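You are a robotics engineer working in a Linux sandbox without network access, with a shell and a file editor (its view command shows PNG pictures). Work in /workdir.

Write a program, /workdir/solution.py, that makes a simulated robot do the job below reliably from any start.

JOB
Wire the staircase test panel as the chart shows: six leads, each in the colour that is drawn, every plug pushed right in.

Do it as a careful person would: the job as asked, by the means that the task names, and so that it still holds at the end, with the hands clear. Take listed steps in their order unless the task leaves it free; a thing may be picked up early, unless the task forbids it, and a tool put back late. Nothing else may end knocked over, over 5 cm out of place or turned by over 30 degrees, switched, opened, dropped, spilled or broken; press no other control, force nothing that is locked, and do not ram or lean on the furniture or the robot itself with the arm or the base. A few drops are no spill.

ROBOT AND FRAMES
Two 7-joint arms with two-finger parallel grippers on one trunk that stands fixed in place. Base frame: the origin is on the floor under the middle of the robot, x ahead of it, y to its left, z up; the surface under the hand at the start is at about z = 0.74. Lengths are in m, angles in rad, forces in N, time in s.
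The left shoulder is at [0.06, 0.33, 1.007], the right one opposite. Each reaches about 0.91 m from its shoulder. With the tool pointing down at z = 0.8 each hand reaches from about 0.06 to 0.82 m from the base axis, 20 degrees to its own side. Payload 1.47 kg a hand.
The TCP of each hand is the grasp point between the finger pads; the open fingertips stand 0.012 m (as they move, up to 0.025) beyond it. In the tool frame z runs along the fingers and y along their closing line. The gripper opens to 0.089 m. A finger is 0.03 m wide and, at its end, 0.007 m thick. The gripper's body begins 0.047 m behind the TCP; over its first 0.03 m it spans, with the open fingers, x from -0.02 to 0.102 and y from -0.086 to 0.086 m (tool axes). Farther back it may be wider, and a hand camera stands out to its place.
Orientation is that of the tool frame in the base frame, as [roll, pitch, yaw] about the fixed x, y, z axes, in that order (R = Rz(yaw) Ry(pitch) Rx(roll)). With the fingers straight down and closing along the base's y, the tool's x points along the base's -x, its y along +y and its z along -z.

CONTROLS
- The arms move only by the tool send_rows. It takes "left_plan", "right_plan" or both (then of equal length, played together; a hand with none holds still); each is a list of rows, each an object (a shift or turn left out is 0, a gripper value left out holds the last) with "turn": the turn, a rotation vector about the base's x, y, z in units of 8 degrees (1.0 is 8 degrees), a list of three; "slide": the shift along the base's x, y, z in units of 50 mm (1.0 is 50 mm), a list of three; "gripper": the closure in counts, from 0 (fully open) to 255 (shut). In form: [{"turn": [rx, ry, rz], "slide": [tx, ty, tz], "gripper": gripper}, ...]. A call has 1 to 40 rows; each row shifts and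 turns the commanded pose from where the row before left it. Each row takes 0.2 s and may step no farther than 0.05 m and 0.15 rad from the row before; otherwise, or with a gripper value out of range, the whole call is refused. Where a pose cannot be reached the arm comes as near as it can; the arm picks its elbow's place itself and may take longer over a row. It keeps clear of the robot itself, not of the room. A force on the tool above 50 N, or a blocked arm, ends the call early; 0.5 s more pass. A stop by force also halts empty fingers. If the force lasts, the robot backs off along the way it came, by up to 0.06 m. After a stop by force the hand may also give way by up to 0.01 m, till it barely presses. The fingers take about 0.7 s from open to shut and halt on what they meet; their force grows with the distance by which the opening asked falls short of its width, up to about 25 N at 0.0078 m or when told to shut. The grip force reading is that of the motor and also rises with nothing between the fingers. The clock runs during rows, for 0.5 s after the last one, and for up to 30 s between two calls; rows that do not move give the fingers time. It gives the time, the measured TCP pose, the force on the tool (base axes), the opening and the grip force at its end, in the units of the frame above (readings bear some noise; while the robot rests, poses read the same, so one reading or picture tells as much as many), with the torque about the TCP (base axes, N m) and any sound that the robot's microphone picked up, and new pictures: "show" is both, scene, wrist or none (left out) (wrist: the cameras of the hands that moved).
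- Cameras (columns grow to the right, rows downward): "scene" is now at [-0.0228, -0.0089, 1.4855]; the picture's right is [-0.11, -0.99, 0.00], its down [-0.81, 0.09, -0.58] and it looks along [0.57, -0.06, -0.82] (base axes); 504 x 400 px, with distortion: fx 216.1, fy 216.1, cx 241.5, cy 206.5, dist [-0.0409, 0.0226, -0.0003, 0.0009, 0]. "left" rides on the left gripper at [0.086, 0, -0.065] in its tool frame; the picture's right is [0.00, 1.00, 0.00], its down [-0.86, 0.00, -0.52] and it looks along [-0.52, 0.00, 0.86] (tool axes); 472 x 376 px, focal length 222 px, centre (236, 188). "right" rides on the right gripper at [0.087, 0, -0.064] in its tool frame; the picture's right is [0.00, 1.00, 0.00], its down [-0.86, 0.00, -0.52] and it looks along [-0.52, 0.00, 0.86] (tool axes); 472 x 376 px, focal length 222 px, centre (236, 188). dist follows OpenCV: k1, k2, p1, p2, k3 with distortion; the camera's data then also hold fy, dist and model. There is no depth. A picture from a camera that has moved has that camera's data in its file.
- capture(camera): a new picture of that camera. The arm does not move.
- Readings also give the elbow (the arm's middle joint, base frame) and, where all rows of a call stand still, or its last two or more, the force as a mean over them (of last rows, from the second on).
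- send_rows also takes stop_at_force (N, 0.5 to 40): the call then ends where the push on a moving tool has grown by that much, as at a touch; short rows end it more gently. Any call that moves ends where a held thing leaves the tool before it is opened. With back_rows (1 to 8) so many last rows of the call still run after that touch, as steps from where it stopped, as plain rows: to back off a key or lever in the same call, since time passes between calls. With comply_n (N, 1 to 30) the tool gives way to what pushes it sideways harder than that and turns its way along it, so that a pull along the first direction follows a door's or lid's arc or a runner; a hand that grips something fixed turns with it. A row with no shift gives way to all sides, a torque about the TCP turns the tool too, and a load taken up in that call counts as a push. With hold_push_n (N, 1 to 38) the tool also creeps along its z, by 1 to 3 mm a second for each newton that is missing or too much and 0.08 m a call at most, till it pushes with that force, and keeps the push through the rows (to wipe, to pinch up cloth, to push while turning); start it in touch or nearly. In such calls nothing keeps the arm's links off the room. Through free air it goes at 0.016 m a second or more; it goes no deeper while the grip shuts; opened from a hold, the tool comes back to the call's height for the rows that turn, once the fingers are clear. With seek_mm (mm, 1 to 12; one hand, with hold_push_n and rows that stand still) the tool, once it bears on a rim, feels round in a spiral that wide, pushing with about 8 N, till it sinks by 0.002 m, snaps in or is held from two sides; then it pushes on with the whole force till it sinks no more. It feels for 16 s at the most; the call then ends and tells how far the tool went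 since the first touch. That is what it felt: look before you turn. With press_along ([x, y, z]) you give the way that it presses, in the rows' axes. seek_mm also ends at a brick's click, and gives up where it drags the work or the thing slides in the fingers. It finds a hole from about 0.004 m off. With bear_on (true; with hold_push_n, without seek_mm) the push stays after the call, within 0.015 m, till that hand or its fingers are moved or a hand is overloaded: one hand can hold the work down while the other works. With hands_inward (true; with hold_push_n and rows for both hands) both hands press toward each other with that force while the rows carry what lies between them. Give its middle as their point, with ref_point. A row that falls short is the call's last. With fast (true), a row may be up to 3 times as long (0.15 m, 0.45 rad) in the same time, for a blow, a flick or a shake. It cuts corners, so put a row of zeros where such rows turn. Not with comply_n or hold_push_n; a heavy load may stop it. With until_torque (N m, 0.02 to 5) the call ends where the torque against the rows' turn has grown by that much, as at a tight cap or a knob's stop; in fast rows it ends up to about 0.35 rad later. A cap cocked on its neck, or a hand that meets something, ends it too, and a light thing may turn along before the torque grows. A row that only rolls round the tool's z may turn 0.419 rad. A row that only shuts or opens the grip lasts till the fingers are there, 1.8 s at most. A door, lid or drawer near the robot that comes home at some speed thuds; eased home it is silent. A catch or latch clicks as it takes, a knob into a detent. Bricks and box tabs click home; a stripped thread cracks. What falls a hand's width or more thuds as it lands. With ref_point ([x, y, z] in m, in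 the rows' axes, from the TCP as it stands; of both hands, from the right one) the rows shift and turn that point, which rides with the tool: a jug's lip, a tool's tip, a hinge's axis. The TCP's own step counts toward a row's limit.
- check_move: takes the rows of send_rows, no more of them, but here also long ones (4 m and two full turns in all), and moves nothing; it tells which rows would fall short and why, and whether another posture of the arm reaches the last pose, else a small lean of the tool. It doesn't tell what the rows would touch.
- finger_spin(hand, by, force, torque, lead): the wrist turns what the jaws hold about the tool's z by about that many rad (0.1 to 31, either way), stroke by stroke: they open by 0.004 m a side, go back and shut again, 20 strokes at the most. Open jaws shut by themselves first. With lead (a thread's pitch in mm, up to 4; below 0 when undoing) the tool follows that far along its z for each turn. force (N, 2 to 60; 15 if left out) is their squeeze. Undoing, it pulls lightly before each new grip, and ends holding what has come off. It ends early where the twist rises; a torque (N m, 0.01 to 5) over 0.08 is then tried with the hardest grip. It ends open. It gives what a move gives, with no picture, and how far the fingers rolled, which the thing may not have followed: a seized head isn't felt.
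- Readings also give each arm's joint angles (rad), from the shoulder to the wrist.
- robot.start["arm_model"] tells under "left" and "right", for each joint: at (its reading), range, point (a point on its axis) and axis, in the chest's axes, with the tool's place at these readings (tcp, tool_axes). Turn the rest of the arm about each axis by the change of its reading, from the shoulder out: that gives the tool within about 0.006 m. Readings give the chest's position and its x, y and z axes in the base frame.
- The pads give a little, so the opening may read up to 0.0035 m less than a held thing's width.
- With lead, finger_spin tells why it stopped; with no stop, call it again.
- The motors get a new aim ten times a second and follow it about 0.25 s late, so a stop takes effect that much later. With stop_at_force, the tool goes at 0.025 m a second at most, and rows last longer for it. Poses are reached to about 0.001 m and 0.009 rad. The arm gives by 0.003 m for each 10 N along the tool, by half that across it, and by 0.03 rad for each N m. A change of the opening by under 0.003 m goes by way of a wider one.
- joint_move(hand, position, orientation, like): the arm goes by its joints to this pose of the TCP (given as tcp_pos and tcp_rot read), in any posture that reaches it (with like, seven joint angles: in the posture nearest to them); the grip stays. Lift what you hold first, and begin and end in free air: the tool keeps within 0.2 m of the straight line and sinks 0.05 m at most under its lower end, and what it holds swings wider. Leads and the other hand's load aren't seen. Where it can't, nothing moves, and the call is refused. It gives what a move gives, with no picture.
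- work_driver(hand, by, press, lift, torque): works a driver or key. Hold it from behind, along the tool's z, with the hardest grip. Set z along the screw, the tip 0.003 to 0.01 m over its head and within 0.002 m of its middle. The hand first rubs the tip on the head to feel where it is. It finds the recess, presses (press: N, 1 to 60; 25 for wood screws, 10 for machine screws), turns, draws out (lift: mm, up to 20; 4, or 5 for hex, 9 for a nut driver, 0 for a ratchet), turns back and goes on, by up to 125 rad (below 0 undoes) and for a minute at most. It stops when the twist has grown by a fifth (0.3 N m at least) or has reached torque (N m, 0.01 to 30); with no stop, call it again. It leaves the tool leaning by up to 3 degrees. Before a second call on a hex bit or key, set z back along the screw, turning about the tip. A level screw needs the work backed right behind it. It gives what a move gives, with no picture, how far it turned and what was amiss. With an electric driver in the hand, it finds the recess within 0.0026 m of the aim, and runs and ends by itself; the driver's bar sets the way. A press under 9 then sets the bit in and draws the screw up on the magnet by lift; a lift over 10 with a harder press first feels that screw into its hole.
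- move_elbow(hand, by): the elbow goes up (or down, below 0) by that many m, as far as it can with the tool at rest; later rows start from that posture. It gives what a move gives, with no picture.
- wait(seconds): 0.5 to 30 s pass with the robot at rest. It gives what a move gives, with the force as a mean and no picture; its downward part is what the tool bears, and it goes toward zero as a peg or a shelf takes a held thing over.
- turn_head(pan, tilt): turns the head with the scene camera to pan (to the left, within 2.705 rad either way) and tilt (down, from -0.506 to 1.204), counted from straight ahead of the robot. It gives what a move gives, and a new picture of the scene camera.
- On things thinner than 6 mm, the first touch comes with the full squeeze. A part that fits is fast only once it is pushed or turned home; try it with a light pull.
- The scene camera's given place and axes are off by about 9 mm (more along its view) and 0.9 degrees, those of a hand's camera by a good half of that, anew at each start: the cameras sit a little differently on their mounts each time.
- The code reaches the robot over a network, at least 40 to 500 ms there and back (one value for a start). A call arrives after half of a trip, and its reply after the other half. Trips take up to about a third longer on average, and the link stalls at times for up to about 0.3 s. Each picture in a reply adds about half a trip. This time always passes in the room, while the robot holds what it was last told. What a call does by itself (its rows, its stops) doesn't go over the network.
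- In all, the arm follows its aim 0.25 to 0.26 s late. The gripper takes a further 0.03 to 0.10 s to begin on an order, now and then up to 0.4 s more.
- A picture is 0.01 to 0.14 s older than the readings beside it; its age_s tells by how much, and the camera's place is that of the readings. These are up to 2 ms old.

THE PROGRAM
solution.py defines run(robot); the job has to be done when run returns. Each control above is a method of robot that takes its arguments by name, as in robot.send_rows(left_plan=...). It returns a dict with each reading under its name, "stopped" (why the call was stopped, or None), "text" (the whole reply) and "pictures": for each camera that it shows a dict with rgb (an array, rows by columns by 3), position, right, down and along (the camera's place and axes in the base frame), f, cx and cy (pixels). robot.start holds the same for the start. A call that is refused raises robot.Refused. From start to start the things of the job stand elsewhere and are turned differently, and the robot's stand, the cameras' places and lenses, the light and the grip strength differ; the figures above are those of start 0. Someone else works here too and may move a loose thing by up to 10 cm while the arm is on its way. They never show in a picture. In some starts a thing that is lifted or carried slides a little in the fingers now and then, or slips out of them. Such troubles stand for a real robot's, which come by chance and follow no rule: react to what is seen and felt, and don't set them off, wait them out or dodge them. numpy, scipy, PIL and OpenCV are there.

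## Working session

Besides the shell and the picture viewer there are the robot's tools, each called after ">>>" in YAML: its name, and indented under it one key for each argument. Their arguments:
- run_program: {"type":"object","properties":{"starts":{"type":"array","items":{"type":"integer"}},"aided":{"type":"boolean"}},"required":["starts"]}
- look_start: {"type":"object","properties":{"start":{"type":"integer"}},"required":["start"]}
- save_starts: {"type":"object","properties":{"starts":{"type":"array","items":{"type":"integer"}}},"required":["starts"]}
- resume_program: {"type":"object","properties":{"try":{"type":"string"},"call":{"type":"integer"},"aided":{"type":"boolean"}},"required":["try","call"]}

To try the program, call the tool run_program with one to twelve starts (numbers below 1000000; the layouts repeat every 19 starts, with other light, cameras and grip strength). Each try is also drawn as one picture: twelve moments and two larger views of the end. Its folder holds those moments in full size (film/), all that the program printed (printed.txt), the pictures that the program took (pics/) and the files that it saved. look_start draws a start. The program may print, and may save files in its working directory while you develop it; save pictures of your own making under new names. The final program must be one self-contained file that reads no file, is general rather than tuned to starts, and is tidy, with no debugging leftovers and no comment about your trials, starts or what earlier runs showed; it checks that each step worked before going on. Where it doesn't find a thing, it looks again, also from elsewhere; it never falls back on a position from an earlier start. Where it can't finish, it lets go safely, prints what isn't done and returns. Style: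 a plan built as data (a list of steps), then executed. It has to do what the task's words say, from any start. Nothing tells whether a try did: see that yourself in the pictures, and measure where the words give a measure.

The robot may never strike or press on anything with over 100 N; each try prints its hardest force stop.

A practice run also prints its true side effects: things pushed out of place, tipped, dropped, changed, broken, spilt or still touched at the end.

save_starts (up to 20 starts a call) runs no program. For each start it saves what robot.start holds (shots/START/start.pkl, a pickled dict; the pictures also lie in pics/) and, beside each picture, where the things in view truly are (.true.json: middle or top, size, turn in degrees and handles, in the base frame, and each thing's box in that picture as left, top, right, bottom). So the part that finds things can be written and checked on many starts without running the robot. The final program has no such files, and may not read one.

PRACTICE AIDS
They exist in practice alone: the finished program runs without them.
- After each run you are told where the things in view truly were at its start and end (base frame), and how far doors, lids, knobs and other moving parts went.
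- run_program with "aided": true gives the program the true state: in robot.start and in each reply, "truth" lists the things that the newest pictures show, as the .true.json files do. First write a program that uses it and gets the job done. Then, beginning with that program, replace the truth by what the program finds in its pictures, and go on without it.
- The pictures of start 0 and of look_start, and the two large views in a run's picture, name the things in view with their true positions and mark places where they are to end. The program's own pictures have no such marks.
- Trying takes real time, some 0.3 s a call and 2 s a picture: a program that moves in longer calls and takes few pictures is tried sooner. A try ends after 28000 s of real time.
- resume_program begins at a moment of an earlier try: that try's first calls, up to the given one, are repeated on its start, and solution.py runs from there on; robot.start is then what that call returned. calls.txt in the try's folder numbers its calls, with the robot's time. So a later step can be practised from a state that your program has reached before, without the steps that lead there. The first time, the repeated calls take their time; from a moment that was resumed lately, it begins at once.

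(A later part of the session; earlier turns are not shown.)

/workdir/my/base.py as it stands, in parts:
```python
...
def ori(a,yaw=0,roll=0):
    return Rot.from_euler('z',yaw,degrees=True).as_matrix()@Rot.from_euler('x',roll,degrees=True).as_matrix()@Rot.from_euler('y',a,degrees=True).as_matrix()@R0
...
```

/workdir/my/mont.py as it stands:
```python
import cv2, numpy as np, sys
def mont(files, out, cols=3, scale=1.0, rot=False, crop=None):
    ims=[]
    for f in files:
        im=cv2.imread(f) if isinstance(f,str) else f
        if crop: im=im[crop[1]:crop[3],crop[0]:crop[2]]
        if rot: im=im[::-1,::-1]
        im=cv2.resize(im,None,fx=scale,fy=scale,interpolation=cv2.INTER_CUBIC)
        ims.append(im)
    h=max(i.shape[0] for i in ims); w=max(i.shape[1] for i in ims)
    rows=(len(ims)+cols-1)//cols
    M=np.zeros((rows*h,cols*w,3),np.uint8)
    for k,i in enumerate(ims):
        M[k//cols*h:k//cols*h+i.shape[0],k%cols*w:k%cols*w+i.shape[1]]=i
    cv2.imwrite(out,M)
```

View /workdir/my/a.png

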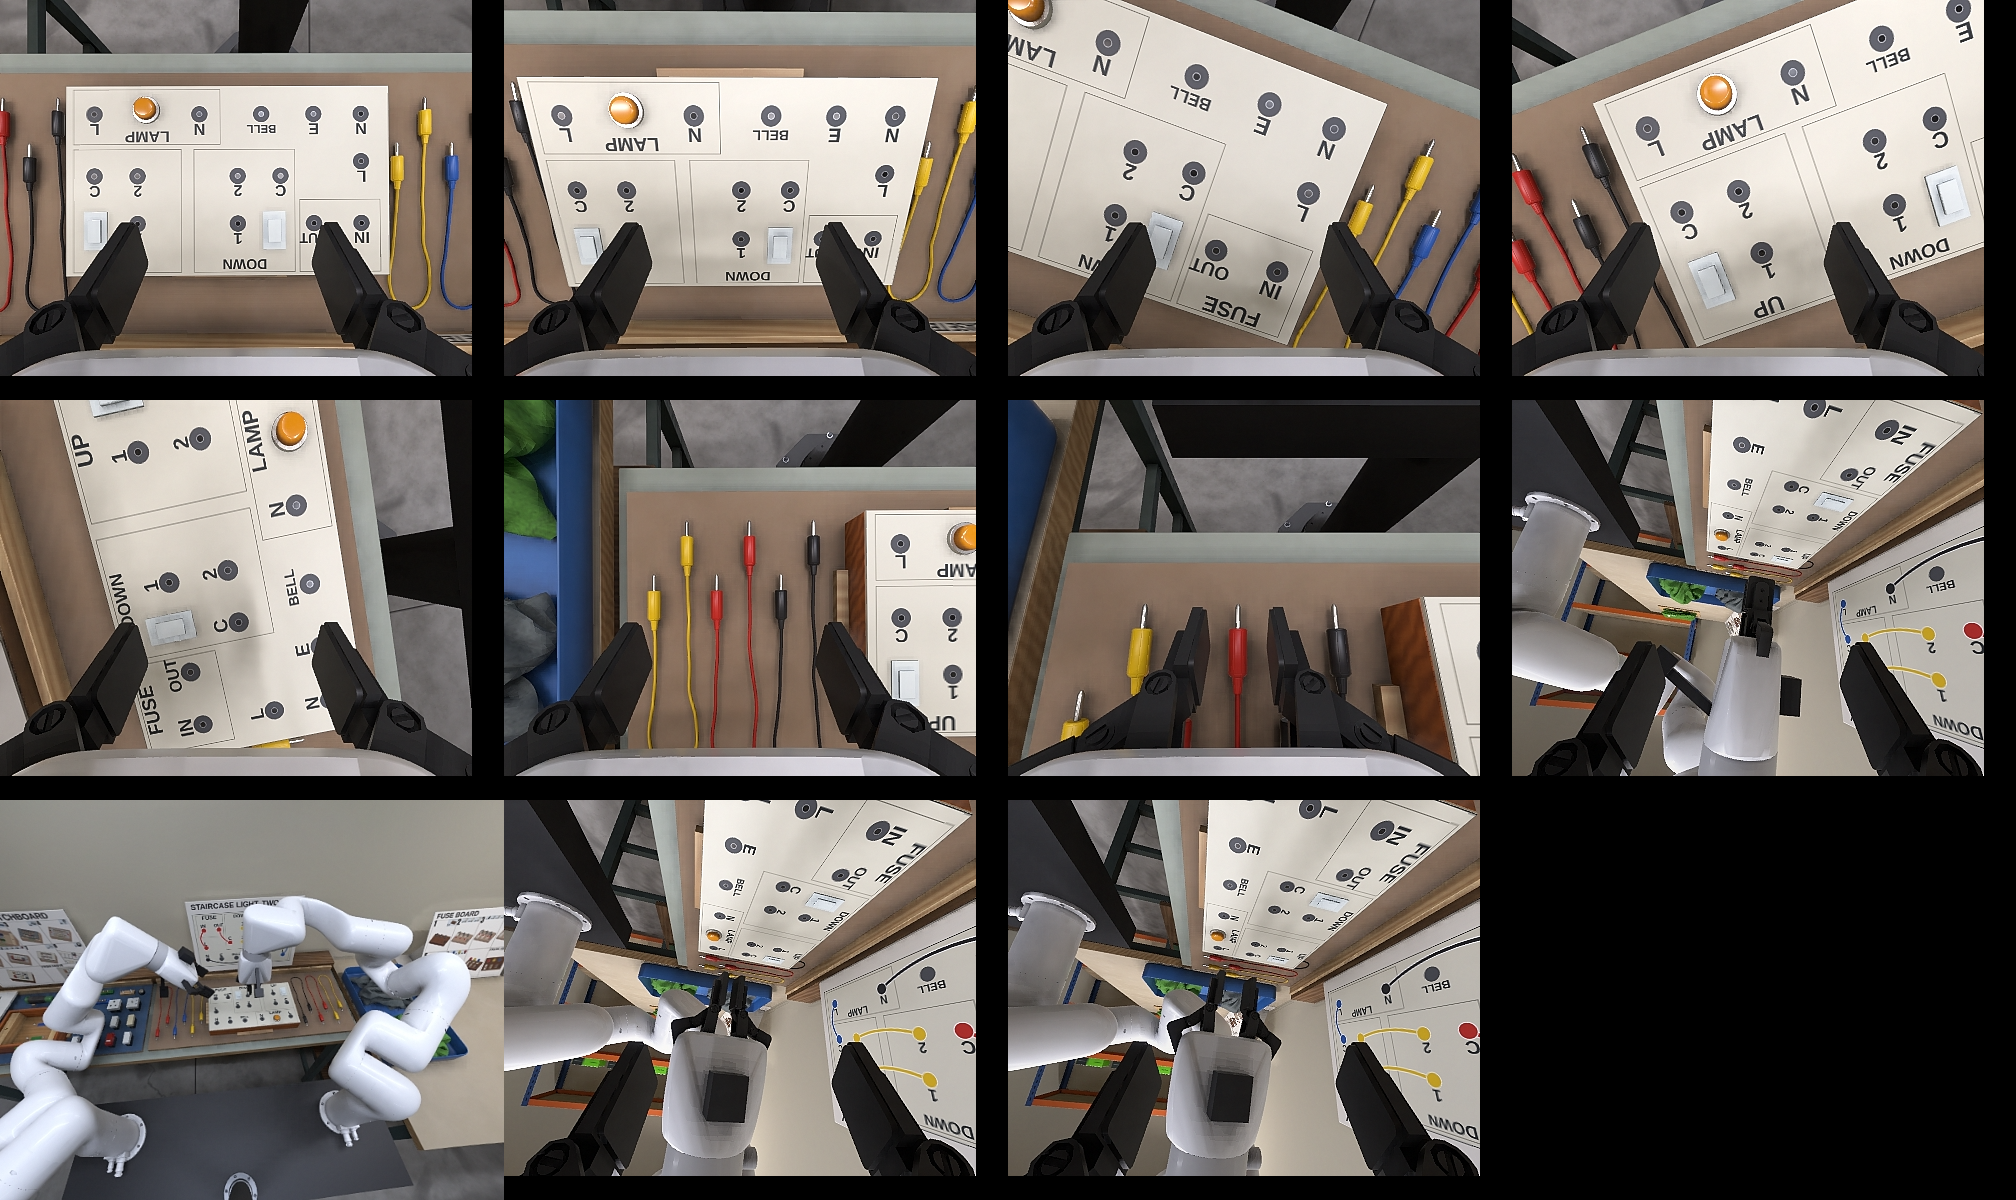

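```bash
cd /workdir; python3 -c "
import sys,glob; sys.path.insert(0,'my')
from mont import *
P='runs/003_start0/pics/'
a=cv2.imread(P+'018_left.png')[160:376,130:330]
b=cv2.imread(P+'009_right.png')[110:240,130:330]
c=cv2.imread(P+'020_left.png')[160:376,130:330]
d=cv2.imread(P+'004_right.png')[90:290,250:450]
mont([a,c,b,d],'my/a.png',2,4)
"
cat > my/ba.py <<'E'
import pickle,numpy as np,cv2
from scipy.optimize import least_squares
from scipy.spatial.transform import Rotation as Rot
L=pickle.load(open('runs/003_start0/log.pkl','rb'))
pics=[r['pictures']['right'] for t,r in L if t in('panel','plugs')]
px=dict(LL=(94,114),LN=(199,114),BELL=(261,114),E=(313,114),N=(360,114),L=(361,161),IN=(361,223),OUT=(314,223),DC=(280,176),D2=(237,176),D1=(237,223),U2=(137,176),UC=(94,176),U1=(137,223))
def ax(p): return np.array([p['right'],p['down'],p['along']]).T
def back(p,uv,z):
    d=ax(p)@np.array([(uv[0]-p['cx'])/p['f'],(uv[1]-p['cy'])/p['f'],1]); o=np.array(p['position']); return o+d*(z-o[2])/d[2]
def proj(p,X,c=np.zeros(6)):
    A=ax(p); o=np.array(p['position'])+A@c[:3]; A=A@Rot.from_rotvec(c[3:6]).as_matrix()
    q=(X-o)@A; return q[...,:2]/q[...,2:]*p['f']+[p['cx']-.5,p['cy']-.5]
def blobs(p):
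    g=cv2.cvtColor(p['rgb'],cv2.COLOR_RGB2GRAY).astype(np.float32)
    g=cv2.resize(g,None,fx=4,fy=4,interpolation=cv2.INTER_CUBIC)
    bg=cv2.morphologyEx(cv2.GaussianBlur(g,(0,0),4),cv2.MORPH_CLOSE,np.ones((141,141),np.uint8))
    m=(g<0.68*bg).astype(np.uint8)
    cs,_=cv2.findContours(m,cv2.RETR_CCOMP,cv2.CHAIN_APPROX_NONE)
    for c in cs:
        if cv2.contourArea(c)<1500: cv2.drawContours(m,[c],-1,1,-1)
    m=cv2.morphologyEx(m,cv2.MORPH_OPEN,cv2.getStructuringElement(cv2.MORPH_ELLIPSE,(41,41)))
    out=[]
    for c in cv2.findContours(m,cv2.RETR_LIST,cv2.CHAIN_APPROX_NONE)[0]:
        if len(c)<20: continue
        (x,y),(a,b),_=cv2.fitEllipse(c)
        if 45<a and b<130 and abs(cv2.contourArea(c)/(np.pi*a*b/4)-1)<0.01: out.append(((x+.5)/4-.5,(y+.5)/4-.5,b/4))
    return np.array(out)
names=list(px); X=np.array([back(pics[0],px[n],0.79) for n in names]); c=np.zeros(6)
B=[blobs(p) for p in pics]
for tol in (8,3,1.0):
    obs=[]
    for i,p in enumerate(pics):
        for j,uv in enumerate(proj(p,X,c)):
            d=np.linalg.norm(B[i][:,:2]-uv,axis=1)
            if d.min()<tol: obs.append((i,j,B[i][d.argmin()]))
    def res(v): 
        Y=np.c_[v[7:].reshape(-1,2),np.full(14,v[6])]
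        return np.concatenate([proj(pics[i],Y[j],v[:6])-o[:2] for i,j,o in obs]+[v[:6]*10])
    s=least_squares(res,np.r_[c,X[0,2],X[:,:2].ravel()],loss='soft_l1',f_scale=.3); v=s.x;c=v[:6];X=np.c_[v[7:].reshape(-1,2),np.full(14,v[6])]
    print(len(obs),np.std(s.fun),c.round(4), (np.sqrt(np.diag(np.linalg.inv(s.jac.T@s.jac)))[:9]*.15).round(5))
for n,x in zip(names,X): print(n,x.round(4),((x-X[4])*1000).round(1))
print(B[0][:,2]*0.23/221.7)
def back2(p,uv,z):
    A=ax(p); o=np.array(p['position'])+A@c[:3]; A=A@Rot.from_rotvec(c[3:6]).as_matrix()
    d=A@np.array([(uv[0]+.5-p['cx'])/p['f'],(uv[1]+.5-p['cy'])/p['f'],1]);return o+d*(z-o[2])/d[2]
for uv in[(66,86),(387.5,86),(388,274),(66,275),(146,110),(96,230),(274,230)]: print(back2(pics[0],uv,X[0,2]).round(4))
E
python3 my/ba.py
```

```text
47 0.08308733143477105 [ 0.0023  0.0067 -0.0042  0.0061  0.0058  0.0022] [0.00012 0.00021 0.00022 0.00066 0.00041 0.00029 0.00021 0.00012 0.00013]
57 0.08334919534323713 [ 0.0024  0.0065 -0.0042  0.0056  0.0058  0.0021] [9.0e-05 1.3e-04 2.1e-04 5.8e-04 3.8e-04 2.5e-04 2.0e-04 7.0e-05 9.0e-05]
57 0.08334919534323713 [ 0.0024  0.0065 -0.0042  0.0056  0.0058  0.0021] [9.0e-05 1.3e-04 2.1e-04 5.8e-04 3.8e-04 2.5e-04 2.0e-04 7.0e-05 9.0e-05]
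LL [ 0.3973 -0.245   0.7907] [-1.000e-01 -2.799e+02  0.000e+00]
LN [ 0.3973 -0.1351  0.7907] [-1.000e-01 -1.699e+02  0.000e+00]
BELL [ 0.3973 -0.0701  0.7907] [  -0. -105.    0.]
E [ 0.3974 -0.0152  0.7907] [ -0. -50.   0.]
N [0.3974 0.0349 0.7907] [0. 0. 0.]
L [0.4473 0.0348 0.7907] [50. -0.  0.]
IN [0.5123 0.0348 0.7907] [115.  -0.   0.]
OUT [ 0.5123 -0.0152  0.7907] [115. -50.   0.]
DC [ 0.4623 -0.0502  0.7907] [ 65. -85.   0.]
D2 [ 0.4623 -0.0951  0.7907] [  64.9 -130.     0. ]
D1 [ 0.5123 -0.0951  0.7907] [ 114.9 -130.     0. ]
U2 [ 0.4623 -0.2001  0.7907] [  64.9 -234.9    0. ]
UC [ 0.4622 -0.245   0.7907] [  64.9 -279.9    0. ]
U1 [ 0.5123 -0.2001  0.7907] [ 114.9 -234.9    0. ]
[0.01651868 0.01647884 0.01661704 0.01655283 0.01637704 0.01647547
 0.01650424 0.01677865 0.01630827 0.01629317 0.01645503 0.01656417]
[ 0.3677 -0.2739  0.7907]
[0.3687 0.0641 0.7907]
[0.5667 0.0629 0.7907]
[ 0.5654 -0.2742  0.7907]
[ 0.3932 -0.1903  0.7907]
[ 0.5187 -0.2429  0.7907]
[ 0.5198 -0.0566  0.7907]
```

View /workdir/my/a.png

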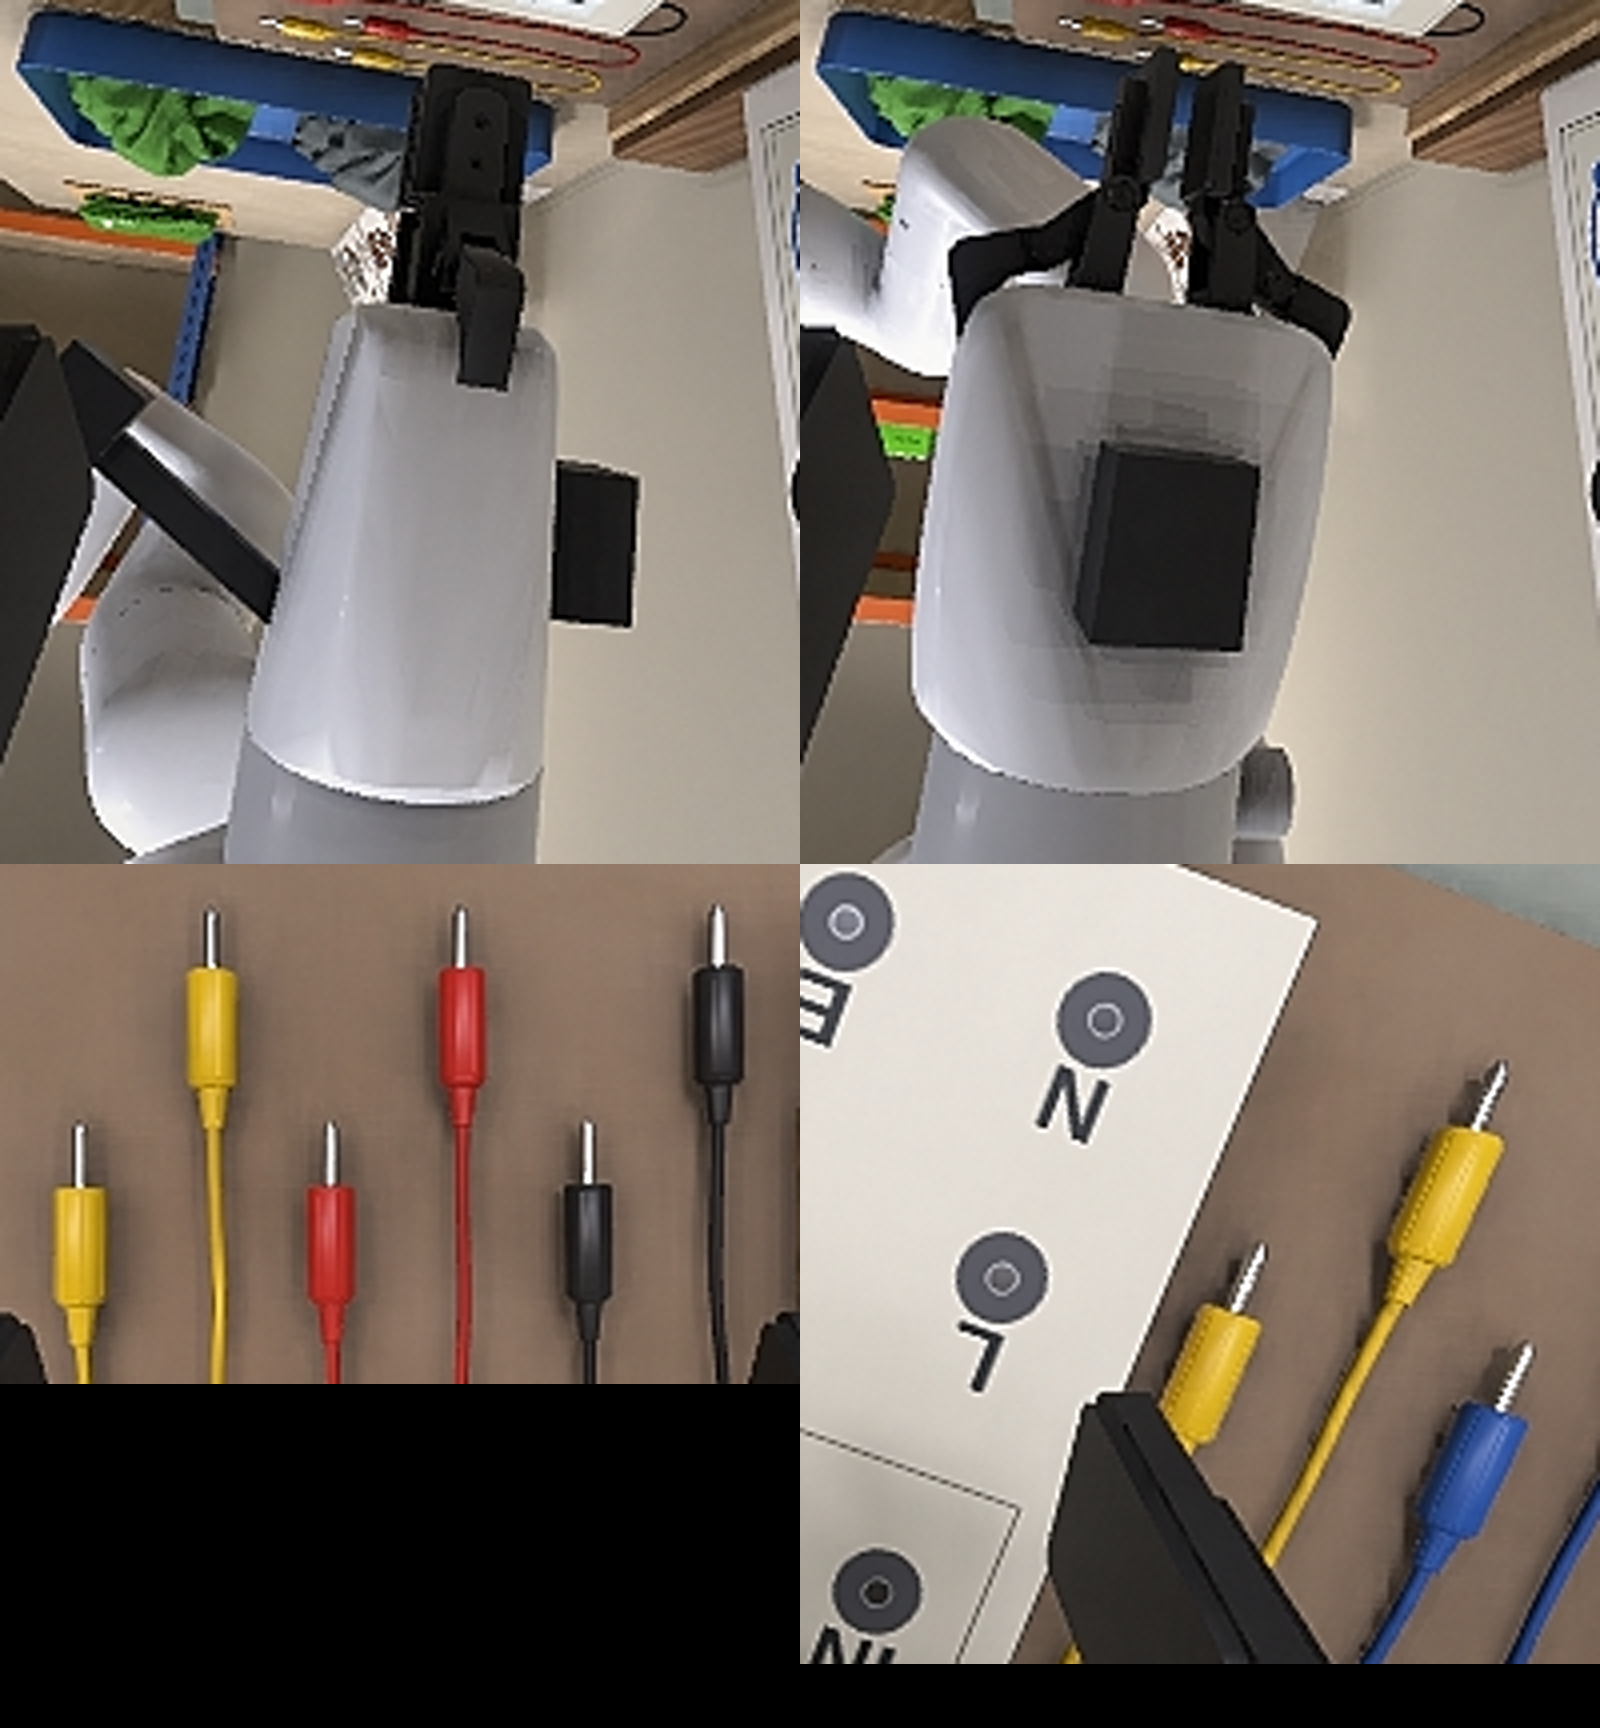

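```bash
cd /workdir; cat > my/kin.py <<'E'
import numpy as np, pickle
from scipy.spatial.transform import Rotation as Rot
def rod(a,t):
    K=np.array([[0,-a[2],a[1]],[a[2],0,-a[0]],[-a[1],a[0],0]])
    return np.eye(3)+np.sin(t)*K+(1-np.cos(t))*K@K
class Kin:
    def __init__(s,start,h):
        m=start['arm_model'][h]; C=np.array(start['chest axes']).T; o=np.array(start['chest position'])
        s.q0=np.array(m['at']); s.lim=np.array(m['range'])
        s.P=np.array(m['point'])@C.T+o; s.A=np.array(m['axis'])@C.T; s.A/=np.linalg.norm(s.A,axis=1)[:,None]
        s.p=C@m['tcp']+o; s.R=C@np.array(m['tool_axes']).T
    def fk(s,q):
        R=np.eye(3);t=np.zeros(3);P=[];A=[]
        for i in range(7):
            P.append(R@s.P[i]+t);A.append(R@s.A[i])
            Q=rod(s.A[i],q[i]-s.q0[i]); t=t+R@(s.P[i]-Q@s.P[i]); R=R@Q
        return R@s.p+t,R@s.R,np.array(P),np.array(A)
    def ik(s,p,R,q,j3=None):
        q=np.array(q,float)
        for it in range(200):
            pp,RR,P,A=s.fk(q)
            e=np.r_[p-pp,0.3*Rot.from_matrix(R@RR.T).as_rotvec()]
            J=np.r_[np.cross(A,pp-P).T,0.3*A.T]
            if j3 is not None:
                e=np.r_[e,0.1*(j3-q[2])]; J=np.r_[J,0.1*np.eye(7)[2:3]]
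            if np.linalg.norm(e)<1e-4:break
            d=J.T@np.linalg.solve(J@J.T+1e-4*np.eye(len(e)),e)
            q=np.clip(q+d*min(1,0.3/np.abs(d).max()),s.lim[:,0],s.lim[:,1])
        return q,np.linalg.norm(e[:6])
E
cat > my/t1.py <<'E'
import sys; sys.path.insert(0,'my')
from kin import *; from base import ori
np.set_printoptions(precision=2,suppress=True,linewidth=150)
st=pickle.load(open('shots/0/start.pkl','rb'))
K={h:Kin(st,h) for h in('left','right')}
seed=[0,0,0,2.0,0,1.3,0]
def t(h,p,R,tag):
    for j3 in (0,):
        q,e=K[h].ik(np.array(p),R,seed,j3); print(tag,h,p,q,round(e,4),K[h].fk(q)[2][3])
for x in(0.34,0.55):
    for y in (0.1,0.31): t('left',(x,y,0.776),ori(0,180),'pick')
    for y in (-0.26,-0.47): t('right',(x,y,0.776),ori(0,180),'pick')
for x in (0.4,0.5):
  for y in(0.1,-0.1,-0.25):
    t('left',(x,y,0.95),ori(57,90),'give'); t('right',(x,y,0.95),ori(-57,90),'take')
    t('right',(x,y,0.95),ori(57,-90),'give'); t('left',(x,y,0.95),ori(-57,-90),'take')
for p in[(0.35,0.035),(0.61,0.085),(0.35,-0.245),(0.56,-0.195),(0.61,-0.15)]:
    t('right',(*p,0.83),ori(-22,90),'ins'); t('left',(*p,0.83),ori(-22,-90),'ins')
E
python3 my/t1.py
```

```text
pick left (0.34, 0.1, 0.776) [ 0.69  0.05 -0.    2.64 -0.    0.45  0.69] 0.0 [0.11 0.29 1.3 ]
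pick left (0.34, 0.31, 0.776) [ 0.07 -0.19  0.    2.92  0.    0.42  0.07] 0.0 [0.06 0.33 1.3 ]
pick right (0.34, -0.26, 0.776) [ 0.25 -0.17  0.    2.89  0.    0.42  0.25] 0.0 [ 0.06 -0.33  1.3 ]
pick right (0.34, -0.47, 0.776) [-0.46 -0.09 -0.    2.81 -0.    0.42 -0.46] 0.0 [ 0.08 -0.34  1.3 ]
pick left (0.55, 0.1, 0.776) [ 0.44  0.51 -0.    1.95  0.    0.69  0.44] 0.0 [0.23 0.25 1.24]
pick left (0.55, 0.31, 0.776) [ 0.04  0.37 -0.    2.16 -0.    0.6   0.04] 0.0 [0.22 0.32 1.26]
pick right (0.55, -0.26, 0.776) [ 0.14  0.39 -0.    2.15  0.    0.61  0.14] 0.0 [ 0.22 -0.31  1.26]
pick right (0.55, -0.47, 0.776) [-0.28  0.42  0.    2.09  0.    0.63 -0.28] 0.0 [ 0.22 -0.38  1.25]
give left (0.4, 0.1, 0.95) [ 0.17 -0.24  0.    2.58  1.23  1.07 -2.2 ] 0.0 [0.04 0.33 1.3 ]
take right (0.4, 0.1, 0.95) [ 0.73  0.05 -0.    2.29  1.56  0.68  1.04] 0.0001 [ 0.11 -0.29  1.3 ]
give right (0.4, 0.1, 0.95) [ 0.73  0.05  0.    2.29  1.56  0.68 -2.1 ] 0.0 [ 0.11 -0.29  1.3 ]
take left (0.4, 0.1, 0.95) [ 0.17 -0.24  0.    2.58  1.23  1.07  0.94] 0.0 [0.04 0.33 1.3 ]
give left (0.4, -0.1, 0.95) [ 0.73  0.05  0.    2.29  1.56  0.68 -2.1 ] 0.0 [0.11 0.29 1.3 ]
take right (0.4, -0.1, 0.95) [ 0.17 -0.24  0.    2.58  1.23  1.07  0.94] 0.0 [ 0.04 -0.33  1.3 ]
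give right (0.4, -0.1, 0.95) [ 0.17 -0.24  0.    2.58  1.23  1.07 -2.2 ] 0.0 [ 0.04 -0.33  1.3 ]
take left (0.4, -0.1, 0.95) [ 0.73  0.05 -0.    2.29  1.56  0.68  1.04] 0.0001 [0.11 0.29 1.3 ]
give left (0.4, -0.25, 0.95) [ 0.96  0.38 -0.    1.87  1.58  0.5  -1.94] 0.0 [0.15 0.2  1.26]
take right (0.4, -0.25, 0.95) [-0.33 -0.18  0.    2.5   0.94  1.4   0.78] 0.0 [ 0.06 -0.33  1.3 ]
give right (0.4, -0.25, 0.95) [-0.33 -0.18  0.    2.5   0.94  1.4  -2.36] 0.0 [ 0.06 -0.33  1.3 ]
take left (0.4, -0.25, 0.95) [0.96 0.38 0.   1.87 1.58 0.5  1.2 ] 0.0 [0.15 0.2  1.26]
give left (0.5, 0.1, 0.95) [ 0.12  0.08  0.    2.23  1.19  1.11 -2.19] 0.0 [0.14 0.32 1.3 ]
take right (0.5, 0.1, 0.95) [0.58 0.28 0.   1.99 1.4  0.79 1.11] 0.0 [ 0.17 -0.26  1.27]
give right (0.5, 0.1, 0.95) [ 0.58  0.28 -0.    1.99  1.4   0.79 -2.03] 0.0 [ 0.17 -0.26  1.27]
take left (0.5, 0.1, 0.95) [0.12 0.08 0.   2.23 1.19 1.11 0.96] 0.0 [0.14 0.32 1.3 ]
give left (0.5, -0.1, 0.95) [ 0.58  0.28 -0.    1.99  1.4   0.8  -2.03] 0.0 [0.17 0.26 1.27]
take right (0.5, -0.1, 0.95) [0.12 0.08 0.   2.23 1.19 1.11 0.96] 0.0 [ 0.14 -0.32  1.3 ]
give right (0.5, -0.1, 0.95) [ 0.12  0.08  0.    2.23  1.19  1.11 -2.19] 0.0 [ 0.14 -0.32  1.3 ]
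take left (0.5, -0.1, 0.95) [0.58 0.28 0.   1.99 1.4  0.8  1.11] 0.0 [0.17 0.26 1.27]
give left (0.5, -0.25, 0.95) [ 0.81  0.57 -0.    1.59  1.38  0.63 -1.81] 0.0 [0.2  0.18 1.23]
take right (0.5, -0.25, 0.95) [-0.25  0.12  0.    2.17  0.98  1.37  0.84] 0.0 [ 0.14 -0.35  1.29]
give right (0.5, -0.25, 0.95) [-0.25  0.12  0.    2.17  0.98  1.37 -2.3 ] 0.0 [ 0.14 -0.35  1.29]
take left (0.5, -0.25, 0.95) [ 0.81  0.57 -0.    1.59  1.37  0.63  1.33] 0.0 [0.2  0.18 1.23]
ins right (0.35, 0.035, 0.83) [ 0.87  0.1  -0.    2.46  0.71  0.38  1.8 ] 0.0 [ 0.11 -0.27  1.29]
ins left (0.35, 0.035, 0.83) [ 0.75 -0.04  0.    2.61  0.76  0.41  1.64] 0.0 [0.09 0.3  1.3 ]
ins right (0.61, 0.085, 0.83) [ 0.57  0.76 -0.    1.42  0.46  0.8   1.84] 0.0 [ 0.26 -0.2   1.18]
ins left (0.61, 0.085, 0.83) [ 0.32  0.53 -0.    1.78  0.53  0.78  1.52] 0.0 [0.24 0.27 1.23]
ins right (0.35, -0.245, 0.83) [ 0.09 -0.32  0.    2.84  0.63  0.69  1.16] 0.0 [ 0.02 -0.33  1.3 ]
ins left (0.35, -0.245, 0.83) [ 1.08  0.55 -0.    1.81  0.4   0.47  2.31] 0.0001 [0.15 0.16 1.23]
ins right (0.56, -0.195, 0.83) [0.14 0.33 0.   2.08 0.57 0.76 1.3 ] 0.0 [ 0.2  -0.31  1.27]
ins left (0.56, -0.195, 0.83) [ 0.74  0.86 -0.    1.26  0.4   0.79  2.07] 0.0 [0.25 0.16 1.16]
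ins right (0.61, -0.15, 0.83) [0.21 0.48 0.   1.84 0.53 0.81 1.41] 0.0 [ 0.24 -0.29  1.24]
ins left (0.61, -0.15, 0.83) [ 0.64  0.91 -0.    1.17  0.4   0.87  1.98] 0.0 [0.27 0.17 1.15]
```

```bash
cd /workdir; cat > my/base.py <<'E'
import pickle, time
import numpy as np
from scipy.spatial.transform import Rotation as Rot
np.set_printoptions(precision=4,suppress=True,linewidth=150)
R0=np.diag([-1.,1.,-1.])
def ori(a,yaw=0,roll=0):
    return Rot.from_euler('z',yaw,degrees=True).as_matrix()@Rot.from_euler('x',roll,degrees=True).as_matrix()@Rot.from_euler('y',a,degrees=True).as_matrix()@R0
def counts(w): return int(round(255*(1-w/0.089)))
def rod(a,t):
    K=np.array([[0,-a[2],a[1]],[a[2],0,-a[0]],[-a[1],a[0],0]])
    return np.eye(3)+np.sin(t)*K+(1-np.cos(t))*K@K
class Kin:
    def __init__(s,start,h):
        m=start['arm_model'][h]; C=np.array(start['chest axes']).T; o=np.array(start['chest position'])
        s.q0=np.array(m['at']); s.lim=np.array(m['range'])
        s.P=np.array(m['point'])@C.T+o; s.A=np.array(m['axis'])@C.T; s.A/=np.linalg.norm(s.A,axis=1)[:,None]
        s.p=C@m['tcp']+o; s.R=C@np.array(m['tool_axes']).T
    def fk(s,q):
        R=np.eye(3);t=np.zeros(3);P=[];A=[]
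        for i in range(7):
            P.append(R@s.P[i]+t);A.append(R@s.A[i])
            Q=rod(s.A[i],q[i]-s.q0[i]); t=t+R@(s.P[i]-Q@s.P[i]); R=R@Q
        return R@s.p+t,R@s.R,np.array(P),np.array(A)
    def ik(s,p,R,q=(0,0,0,2.0,0,1.3,0),j3=0):
        q=np.array(q,float)
        for it in range(200):
            pp,RR,P,A=s.fk(q)
            e=np.r_[p-pp,0.3*Rot.from_matrix(R@RR.T).as_rotvec()]
            J=np.r_[np.cross(A,pp-P).T,0.3*A.T]
            if j3 is not None:
                e=np.r_[e,0.1*(j3-q[2])]; J=np.r_[J,0.1*np.eye(7)[2:3]]
            if np.linalg.norm(e)<1e-4:break
            d=J.T@np.linalg.solve(J@J.T+1e-4*np.eye(len(e)),e)
            q=np.clip(q+d*min(1,0.3/np.abs(d).max()),s.lim[:,0],s.lim[:,1])
        return q,np.linalg.norm(e[:6])
class Bot:
    def __init__(s,robot):
        s.r=robot; s.last=dict(robot.start); s.log=[]; s.n=0
        s.cmd={h:s.pose(h) for h in('left','right')}
        s.K={h:Kin(robot.start,h) for h in('left','right')} if 'arm_model' in robot.start else None
    def note(s,rep,tag):
        s.last.update(rep); s.n+=1
        s.log.append((tag,rep))
        return rep
    def pose(s,h):
        return np.array(s.last[h+'_tcp_pos']),Rot.from_euler('xyz',s.last[h+'_tcp_rot']).as_matrix()
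    def go(s,tg,grip={},tag='',step=0.04,still=0,**kw):
        D={};n=1
        for h,(p,R) in tg.items():
            p0,Rr=s.cmd[h]
            p=p0 if p is None else np.array(p); R=Rr if R is None else R
            D[h]=(p-p0,Rot.from_matrix(R@Rr.T).as_rotvec()); s.cmd[h]=(p,R)
            n=max(n,int(np.ceil(np.linalg.norm(D[h][0])/step)),int(np.ceil(np.linalg.norm(D[h][1])/0.13)))
        pl={}
        for h,(dp,rv) in D.items():
            row={'slide':(dp/n/0.05).tolist(),'turn':(np.degrees(rv)/n/8).tolist()}
            if h in grip: row['gripper']=counts(grip[h])
            pl[h+'_plan']=[dict(row) for _ in range(n)]+[{} for _ in range(still)]
        rep=s.note(s.r.send_rows(**pl,**kw),tag)
        for h in tg: s.say(h,tag)
        if rep['stopped'] or 'hold_push_n' in kw:
            for h in tg: s.cmd[h]=s.pose(h)
        return rep
    def move(s,h,p=None,R=None,grip=None,**kw):
        return s.go({h:(p,R)},{} if grip is None else {h:grip},**kw)
    def jm(s,h,p,R,tag='jm'):
        q,e=s.K[h].ik(np.array(p),R)
        s.note(s.r.joint_move(hand=h,position=list(map(float,p)),orientation=Rot.from_matrix(R).as_euler('xyz').tolist(),like=q.tolist()),tag)
        s.cmd[h]=(np.array(p),R); s.say(h,tag)
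    def say(s,h,tag):
        rep=s.log[-1][1]; p,R=s.pose(h)
        extra=[l for l in rep['text'].split('\n') if not l.startswith(('time_s','left_','right_','chest','head','truth','left joints','right joints'))]
        print(s.n,tag,h[0],'t',rep['time_s'],p,'err',((p-s.cmd[h][0])*1e3).round(1),np.degrees(Rot.from_matrix(R@s.cmd[h][1].T).magnitude()).round(1),'F',rep[h+'_force'],'w',rep[h+'_grip_width'],rep[h+'_gripper_force'],np.round(rep[h+'_joint angles'],1),' | '.join(extra)[:200])
    def save(s):
        pickle.dump(s.log,open('log.pkl','wb'))
CAM=np.array([0.086,0,-0.065])
def camat(c,R): return np.array(c)-R@CAM
E
cat my/base.py > solution.py; cat >> solution.py <<'E'
Z=np.array([0,0,1.])
A=65
UI=np.array([np.cos(np.radians(A)),0,np.sin(np.radians(A))])
SI=np.array([0,0,0.0238])+0.0145*UI
SP=np.array([0.004,0,0.019])
def pick(b,h,c):
    sh=np.array(c)+[-0.0115,0,0]; R=ori(0,180)
    b.move(h,sh-R@SP+0.08*Z,R,grip=0.028,tag='over',show='wrist',still=1)
    b.move(h,sh-R@SP+0.01*Z,R,tag='down')
    b.move(h,sh-R@SP,R,tag='down',step=0.005)
    b.move(h,grip=0,tag='close',show='wrist')
    b.move(h,sh-R@SP+0.12*Z,R,tag='lift',show='both')
def hand(b,H):
    Rg=ori(57.5,90); Rt=ori(-57.5,90); u=Rt@UI
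    b.go({'left':(H-Rg@SP,Rg),'right':(H-Rt@SI-0.05*Rt[:,2],Rt)},{'right':0.04},tag='meet',show='both',still=1)
    b.go({'left':(None,None),'right':(H-Rt@SI,Rt)},tag='take',show='wrist',step=0.015)
    b.move('right',grip=0,tag='close')
    b.move('left',grip=0.035,tag='open')
    b.go({'left':(H-Rg@SP-0.06*Rg[:,2],Rg),'right':(None,None)},tag='back',show='both')
def ins(b,S,other=None):
    R=ori(A-90,90); S=np.array(S)
    tg={'right':(S+0.09*Z-R@SI,R)}
    if other: tg['left']=other
    b.go(tg,tag='above',show='both')
    b.move('right',S+0.022*Z-R@SI,R,tag='near',show='wrist',step=0.02,still=1)
    b.move('right',S-0.004*Z-R@SI,R,tag='push',stop_at_force=4,step=0.002,show='wrist')
    for k in range(8):
        r=b.move('right',b.cmd['right'][0]-0.003*Z,R,tag='more',step=0.0015,still=3)
        if r['right_force'][2]>22: break
    b.move('right',grip=0.03,tag='open',show='wrist')
    b.move('right',b.cmd['right'][0]+[0,-0.04,0.04],R,tag='off',show='both')
    b.move('right',b.cmd['right'][0]+[0,-0.03,0.10],R,tag='off',show='both')
def run(robot):
    b=Bot(robot)
    t0=time.time()
    try:
        b.jm('left',[0.42,0.2,0.98],ori(0,180))
        b.jm('right',[0.42,-0.2,0.98],ori(-30,90))
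        pick(b,'left',(0.393,0.132,0.758))
        hand(b,np.array([0.42,0.03,0.93]))
        b.move('right',b.cmd['right'][0]+[0,-0.06,0],ori(-40,90),tag='aside')
        pick(b,'left',(0.448,0.098,0.758))
        ins(b,(0.5123,-0.2001,0.7907),([0.48,0.02,0.97],ori(30,120)))
        hand(b,np.array([0.48,-0.05,0.95]))
        ins(b,(0.5123,-0.0951,0.7907))
    finally:
        b.save(); print('real',time.time()-t0)
E

```

```text
(no output)
```

>>> run_program:
  starts: [0]
  aided: true

```text
start 0: the program ran to its end; ended at 92 s after 47 calls; force stops 0; side effects: none; picture: runs/004_start0/film.png
truly, at the start (base frame, m): red test lead middle [0.538, 0.25, 0.754]; red plug middle [0.393, 0.264, 0.758], turned -90.0 degrees; red plug middle [0.448, 0.23, 0.758], turned -90.0 degrees; red test lead middle [0.539, -0.39, 0.754]; red plug middle [0.394, -0.376, 0.758], turned -90.0 degrees; red plug middle [0.449, -0.41, 0.758], turned -90.0 degrees; yellow test lead middle [0.538, 0.118, 0.754]; yellow plug middle [0.393, 0.132, 0.758], turned -90.0 degrees; yellow plug middle [0.448, 0.098, 0.758], turned -90.0 degrees; yellow test lead middle [0.538, -0.454, 0.754]; yellow plug middle [0.394, -0.44, 0.758], turned -90.0 degrees; yellow plug middle [0.449, -0.474, 0.758], turned -90.0 degrees; blue test lead middle [0.538, 0.184, 0.754]; blue plug middle [0.393, 0.198, 0.758], turned -90.0 degrees; blue plug middle [0.448, 0.164, 0.758], turned -90.0 degrees; black test lead middle [0.539, -0.324, 0.754]
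truly, at the end (base frame, m): red test lead middle [0.538, 0.25, 0.754]; red plug middle [0.393, 0.264, 0.758], turned -90.0 degrees; red plug middle [0.448, 0.23, 0.758], turned -90.0 degrees; red test lead middle [0.539, -0.39, 0.754]; red plug middle [0.394, -0.376, 0.758], turned -90.0 degrees; red plug middle [0.449, -0.41, 0.758], turned -90.0 degrees; yellow test lead middle [0.515, -0.097, 0.807]; yellow plug middle [0.512, -0.2, 0.806], turned -177.0 degrees; yellow plug middle [0.474, 0.089, 0.769], turned 41.0 degrees; yellow test lead middle [0.538, -0.454, 0.754]; yellow plug middle [0.394, -0.44, 0.758], turned -90.0 degrees; yellow plug middle [0.449, -0.474, 0.758], turned -90.0 degrees; blue test lead middle [0.538, 0.184, 0.754]; blue plug middle [0.393, 0.198, 0.758], turned -90.0 degrees; blue plug middle [0.448, 0.164, 0.758], turned -90.0 degrees; black test lead middle [0.539, -0.324, 0.754]
w 0.0 20.4 [ 0.6  0.1 -0.2  2.2  1.4  0.9 -2.1] 
32 meet r t 64.0 [ 0.4789 -0.1204  1.0043] err [-1.1 -0.4  2.4] 0.2 F [0.7, 0.1, -0.7] w 0.0398 0.0 [ 0.1 -0.1 -0.   2.3  1.1  1.2  1.1] 
33 take l t 65.9 [ 0.4748 -0.0294  0.9519] err [-5.2  2.4 -4.9] 0.7 F [-0.2, 0.1, -0.1] w 0.0 20.3 [ 0.6  0.1 -0.2  2.2  1.4  0.9 -2.1] 
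33 take r t 65.9 [ 0.4799 -0.0786  0.974 ] err [-0.1 -0.7 -1. ] 0.1 F [0.5, -1.2, -0.6] w 0.0398 0.0 [ 0.2 -0.   0.   2.3  1.2  1.1  1. ] 
34 close r t 67.4 [ 0.4801 -0.0781  0.9743] err [ 0.1 -0.2 -0.7] 0.2 F [-0.2, -0.8, 0.8] w 0.0001 20.1 [ 0.2 -0.   0.   2.3  1.2  1.1  1. ] 
35 open l t 68.7 [ 0.4748 -0.0294  0.9519] err [-5.2  2.4 -4.9] 0.7 F [-0.3, 0.0, -0.4] w 0.035 0.0 [ 0.6  0.1 -0.2  2.2  1.4  0.9 -2.1] 
36 back l t 69.8 [0.4748 0.0218 0.984 ] err [-5.2  3.  -5.1] 0.7 F [-0.5, 0.0, 0.6] w 0.035 0.0 [ 0.6 -0.  -0.2  2.3  1.3  1.  -2. ] 
36 back r t 69.8 [ 0.4801 -0.0782  0.9743] err [ 0.1 -0.3 -0.7] 0.2 F [0.7, 0.2, -0.2] w 0.0001 19.8 [ 0.2 -0.   0.   2.3  1.2  1.1  1. ] 
37 above r t 71.9 [ 0.514  -0.1066  0.9172] err [ 1.7 -1.4  0.4] 0.1 F [-0.1, 0.2, 0.5] w 0.0001 19.5 [0.2 0.1 0.1 2.1 0.6 0.8 1.5] 
38 near r t 73.8 [ 0.5116 -0.1065  0.848 ] err [-0.7 -1.3 -0.8] 0.1 F [1.4, -0.8, 0.7] w 0.0001 19.8 [0.2 0.2 0.1 2.2 0.7 0.7 1.4] 
39 push r t 77.4 [ 0.512  -0.1058  0.8231] err [-0.3 -0.6  0.3] 0.1 F [0.6, 0.5, 0.4] w 0.0001 20.0 [0.2 0.3 0.1 2.2 0.7 0.6 1.4] 
40 more r t 79.5 [ 0.5124 -0.1067  0.8203] err [ 0.1 -1.5  0.5] 0.1 F [-0.9, 0.1, 1.8] w 0.0001 19.3 [0.2 0.3 0.1 2.2 0.7 0.6 1.3] 
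41 more r t 81.4 [ 0.5125 -0.1066  0.8202] err [ 0.2 -1.4  3.4] 0.1 F [-3.7, -2.4, 10.2] w 0.0001 19.0 [0.2 0.3 0.1 2.2 0.7 0.6 1.4] 
42 more r t 83.3 [ 0.5128 -0.1064  0.8202] err [ 0.5 -1.2  6.4] 0.1 F [-6.0, -3.9, 15.2] w 0.0001 19.2 [0.2 0.3 0.1 2.2 0.7 0.6 1.4] 
43 more r t 85.2 [ 0.5127 -0.1064  0.8202] err [ 0.4 -1.2  9.4] 0.1 F [-6.4, -3.4, 19.6] w 0.0001 18.9 [0.2 0.3 0.1 2.2 0.7 0.6 1.3] 
44 more r t 87.1 [ 0.5129 -0.1064  0.8202] err [ 0.6 -1.2 12.4] 0.2 F [-11.1, -3.1, 26.7] w 0.0001 18.9 [0.2 0.3 0.1 2.2 0.7 0.6 1.3] 
45 open r t 89.1 [ 0.5133 -0.1074  0.8209] err [ 1.  -2.2 13.1] 0.1 F [-0.9, -0.8, 1.9] w 0.0296 0.1 [0.2 0.3 0.1 2.2 0.7 0.6 1.3] 
46 off r t 90.3 [ 0.5118 -0.1453  0.8463] err [-0.5 -0.1 -1.5] 0.1 F [-0.7, -0.3, -0.2] w 0.0299 0.0 [0.2 0.2 0.1 2.2 0.7 0.7 1.3] 
47 off r t 92.0 [ 0.5124 -0.176   0.949 ] err [ 0.1 -0.8  1.2] 0.1 F [-0.1, -0.1, -0.4] w 0.0299 0.2 [0.1 0.  0.  2.2 0.5 1.  1.4] 
real 143.90834379196167
```

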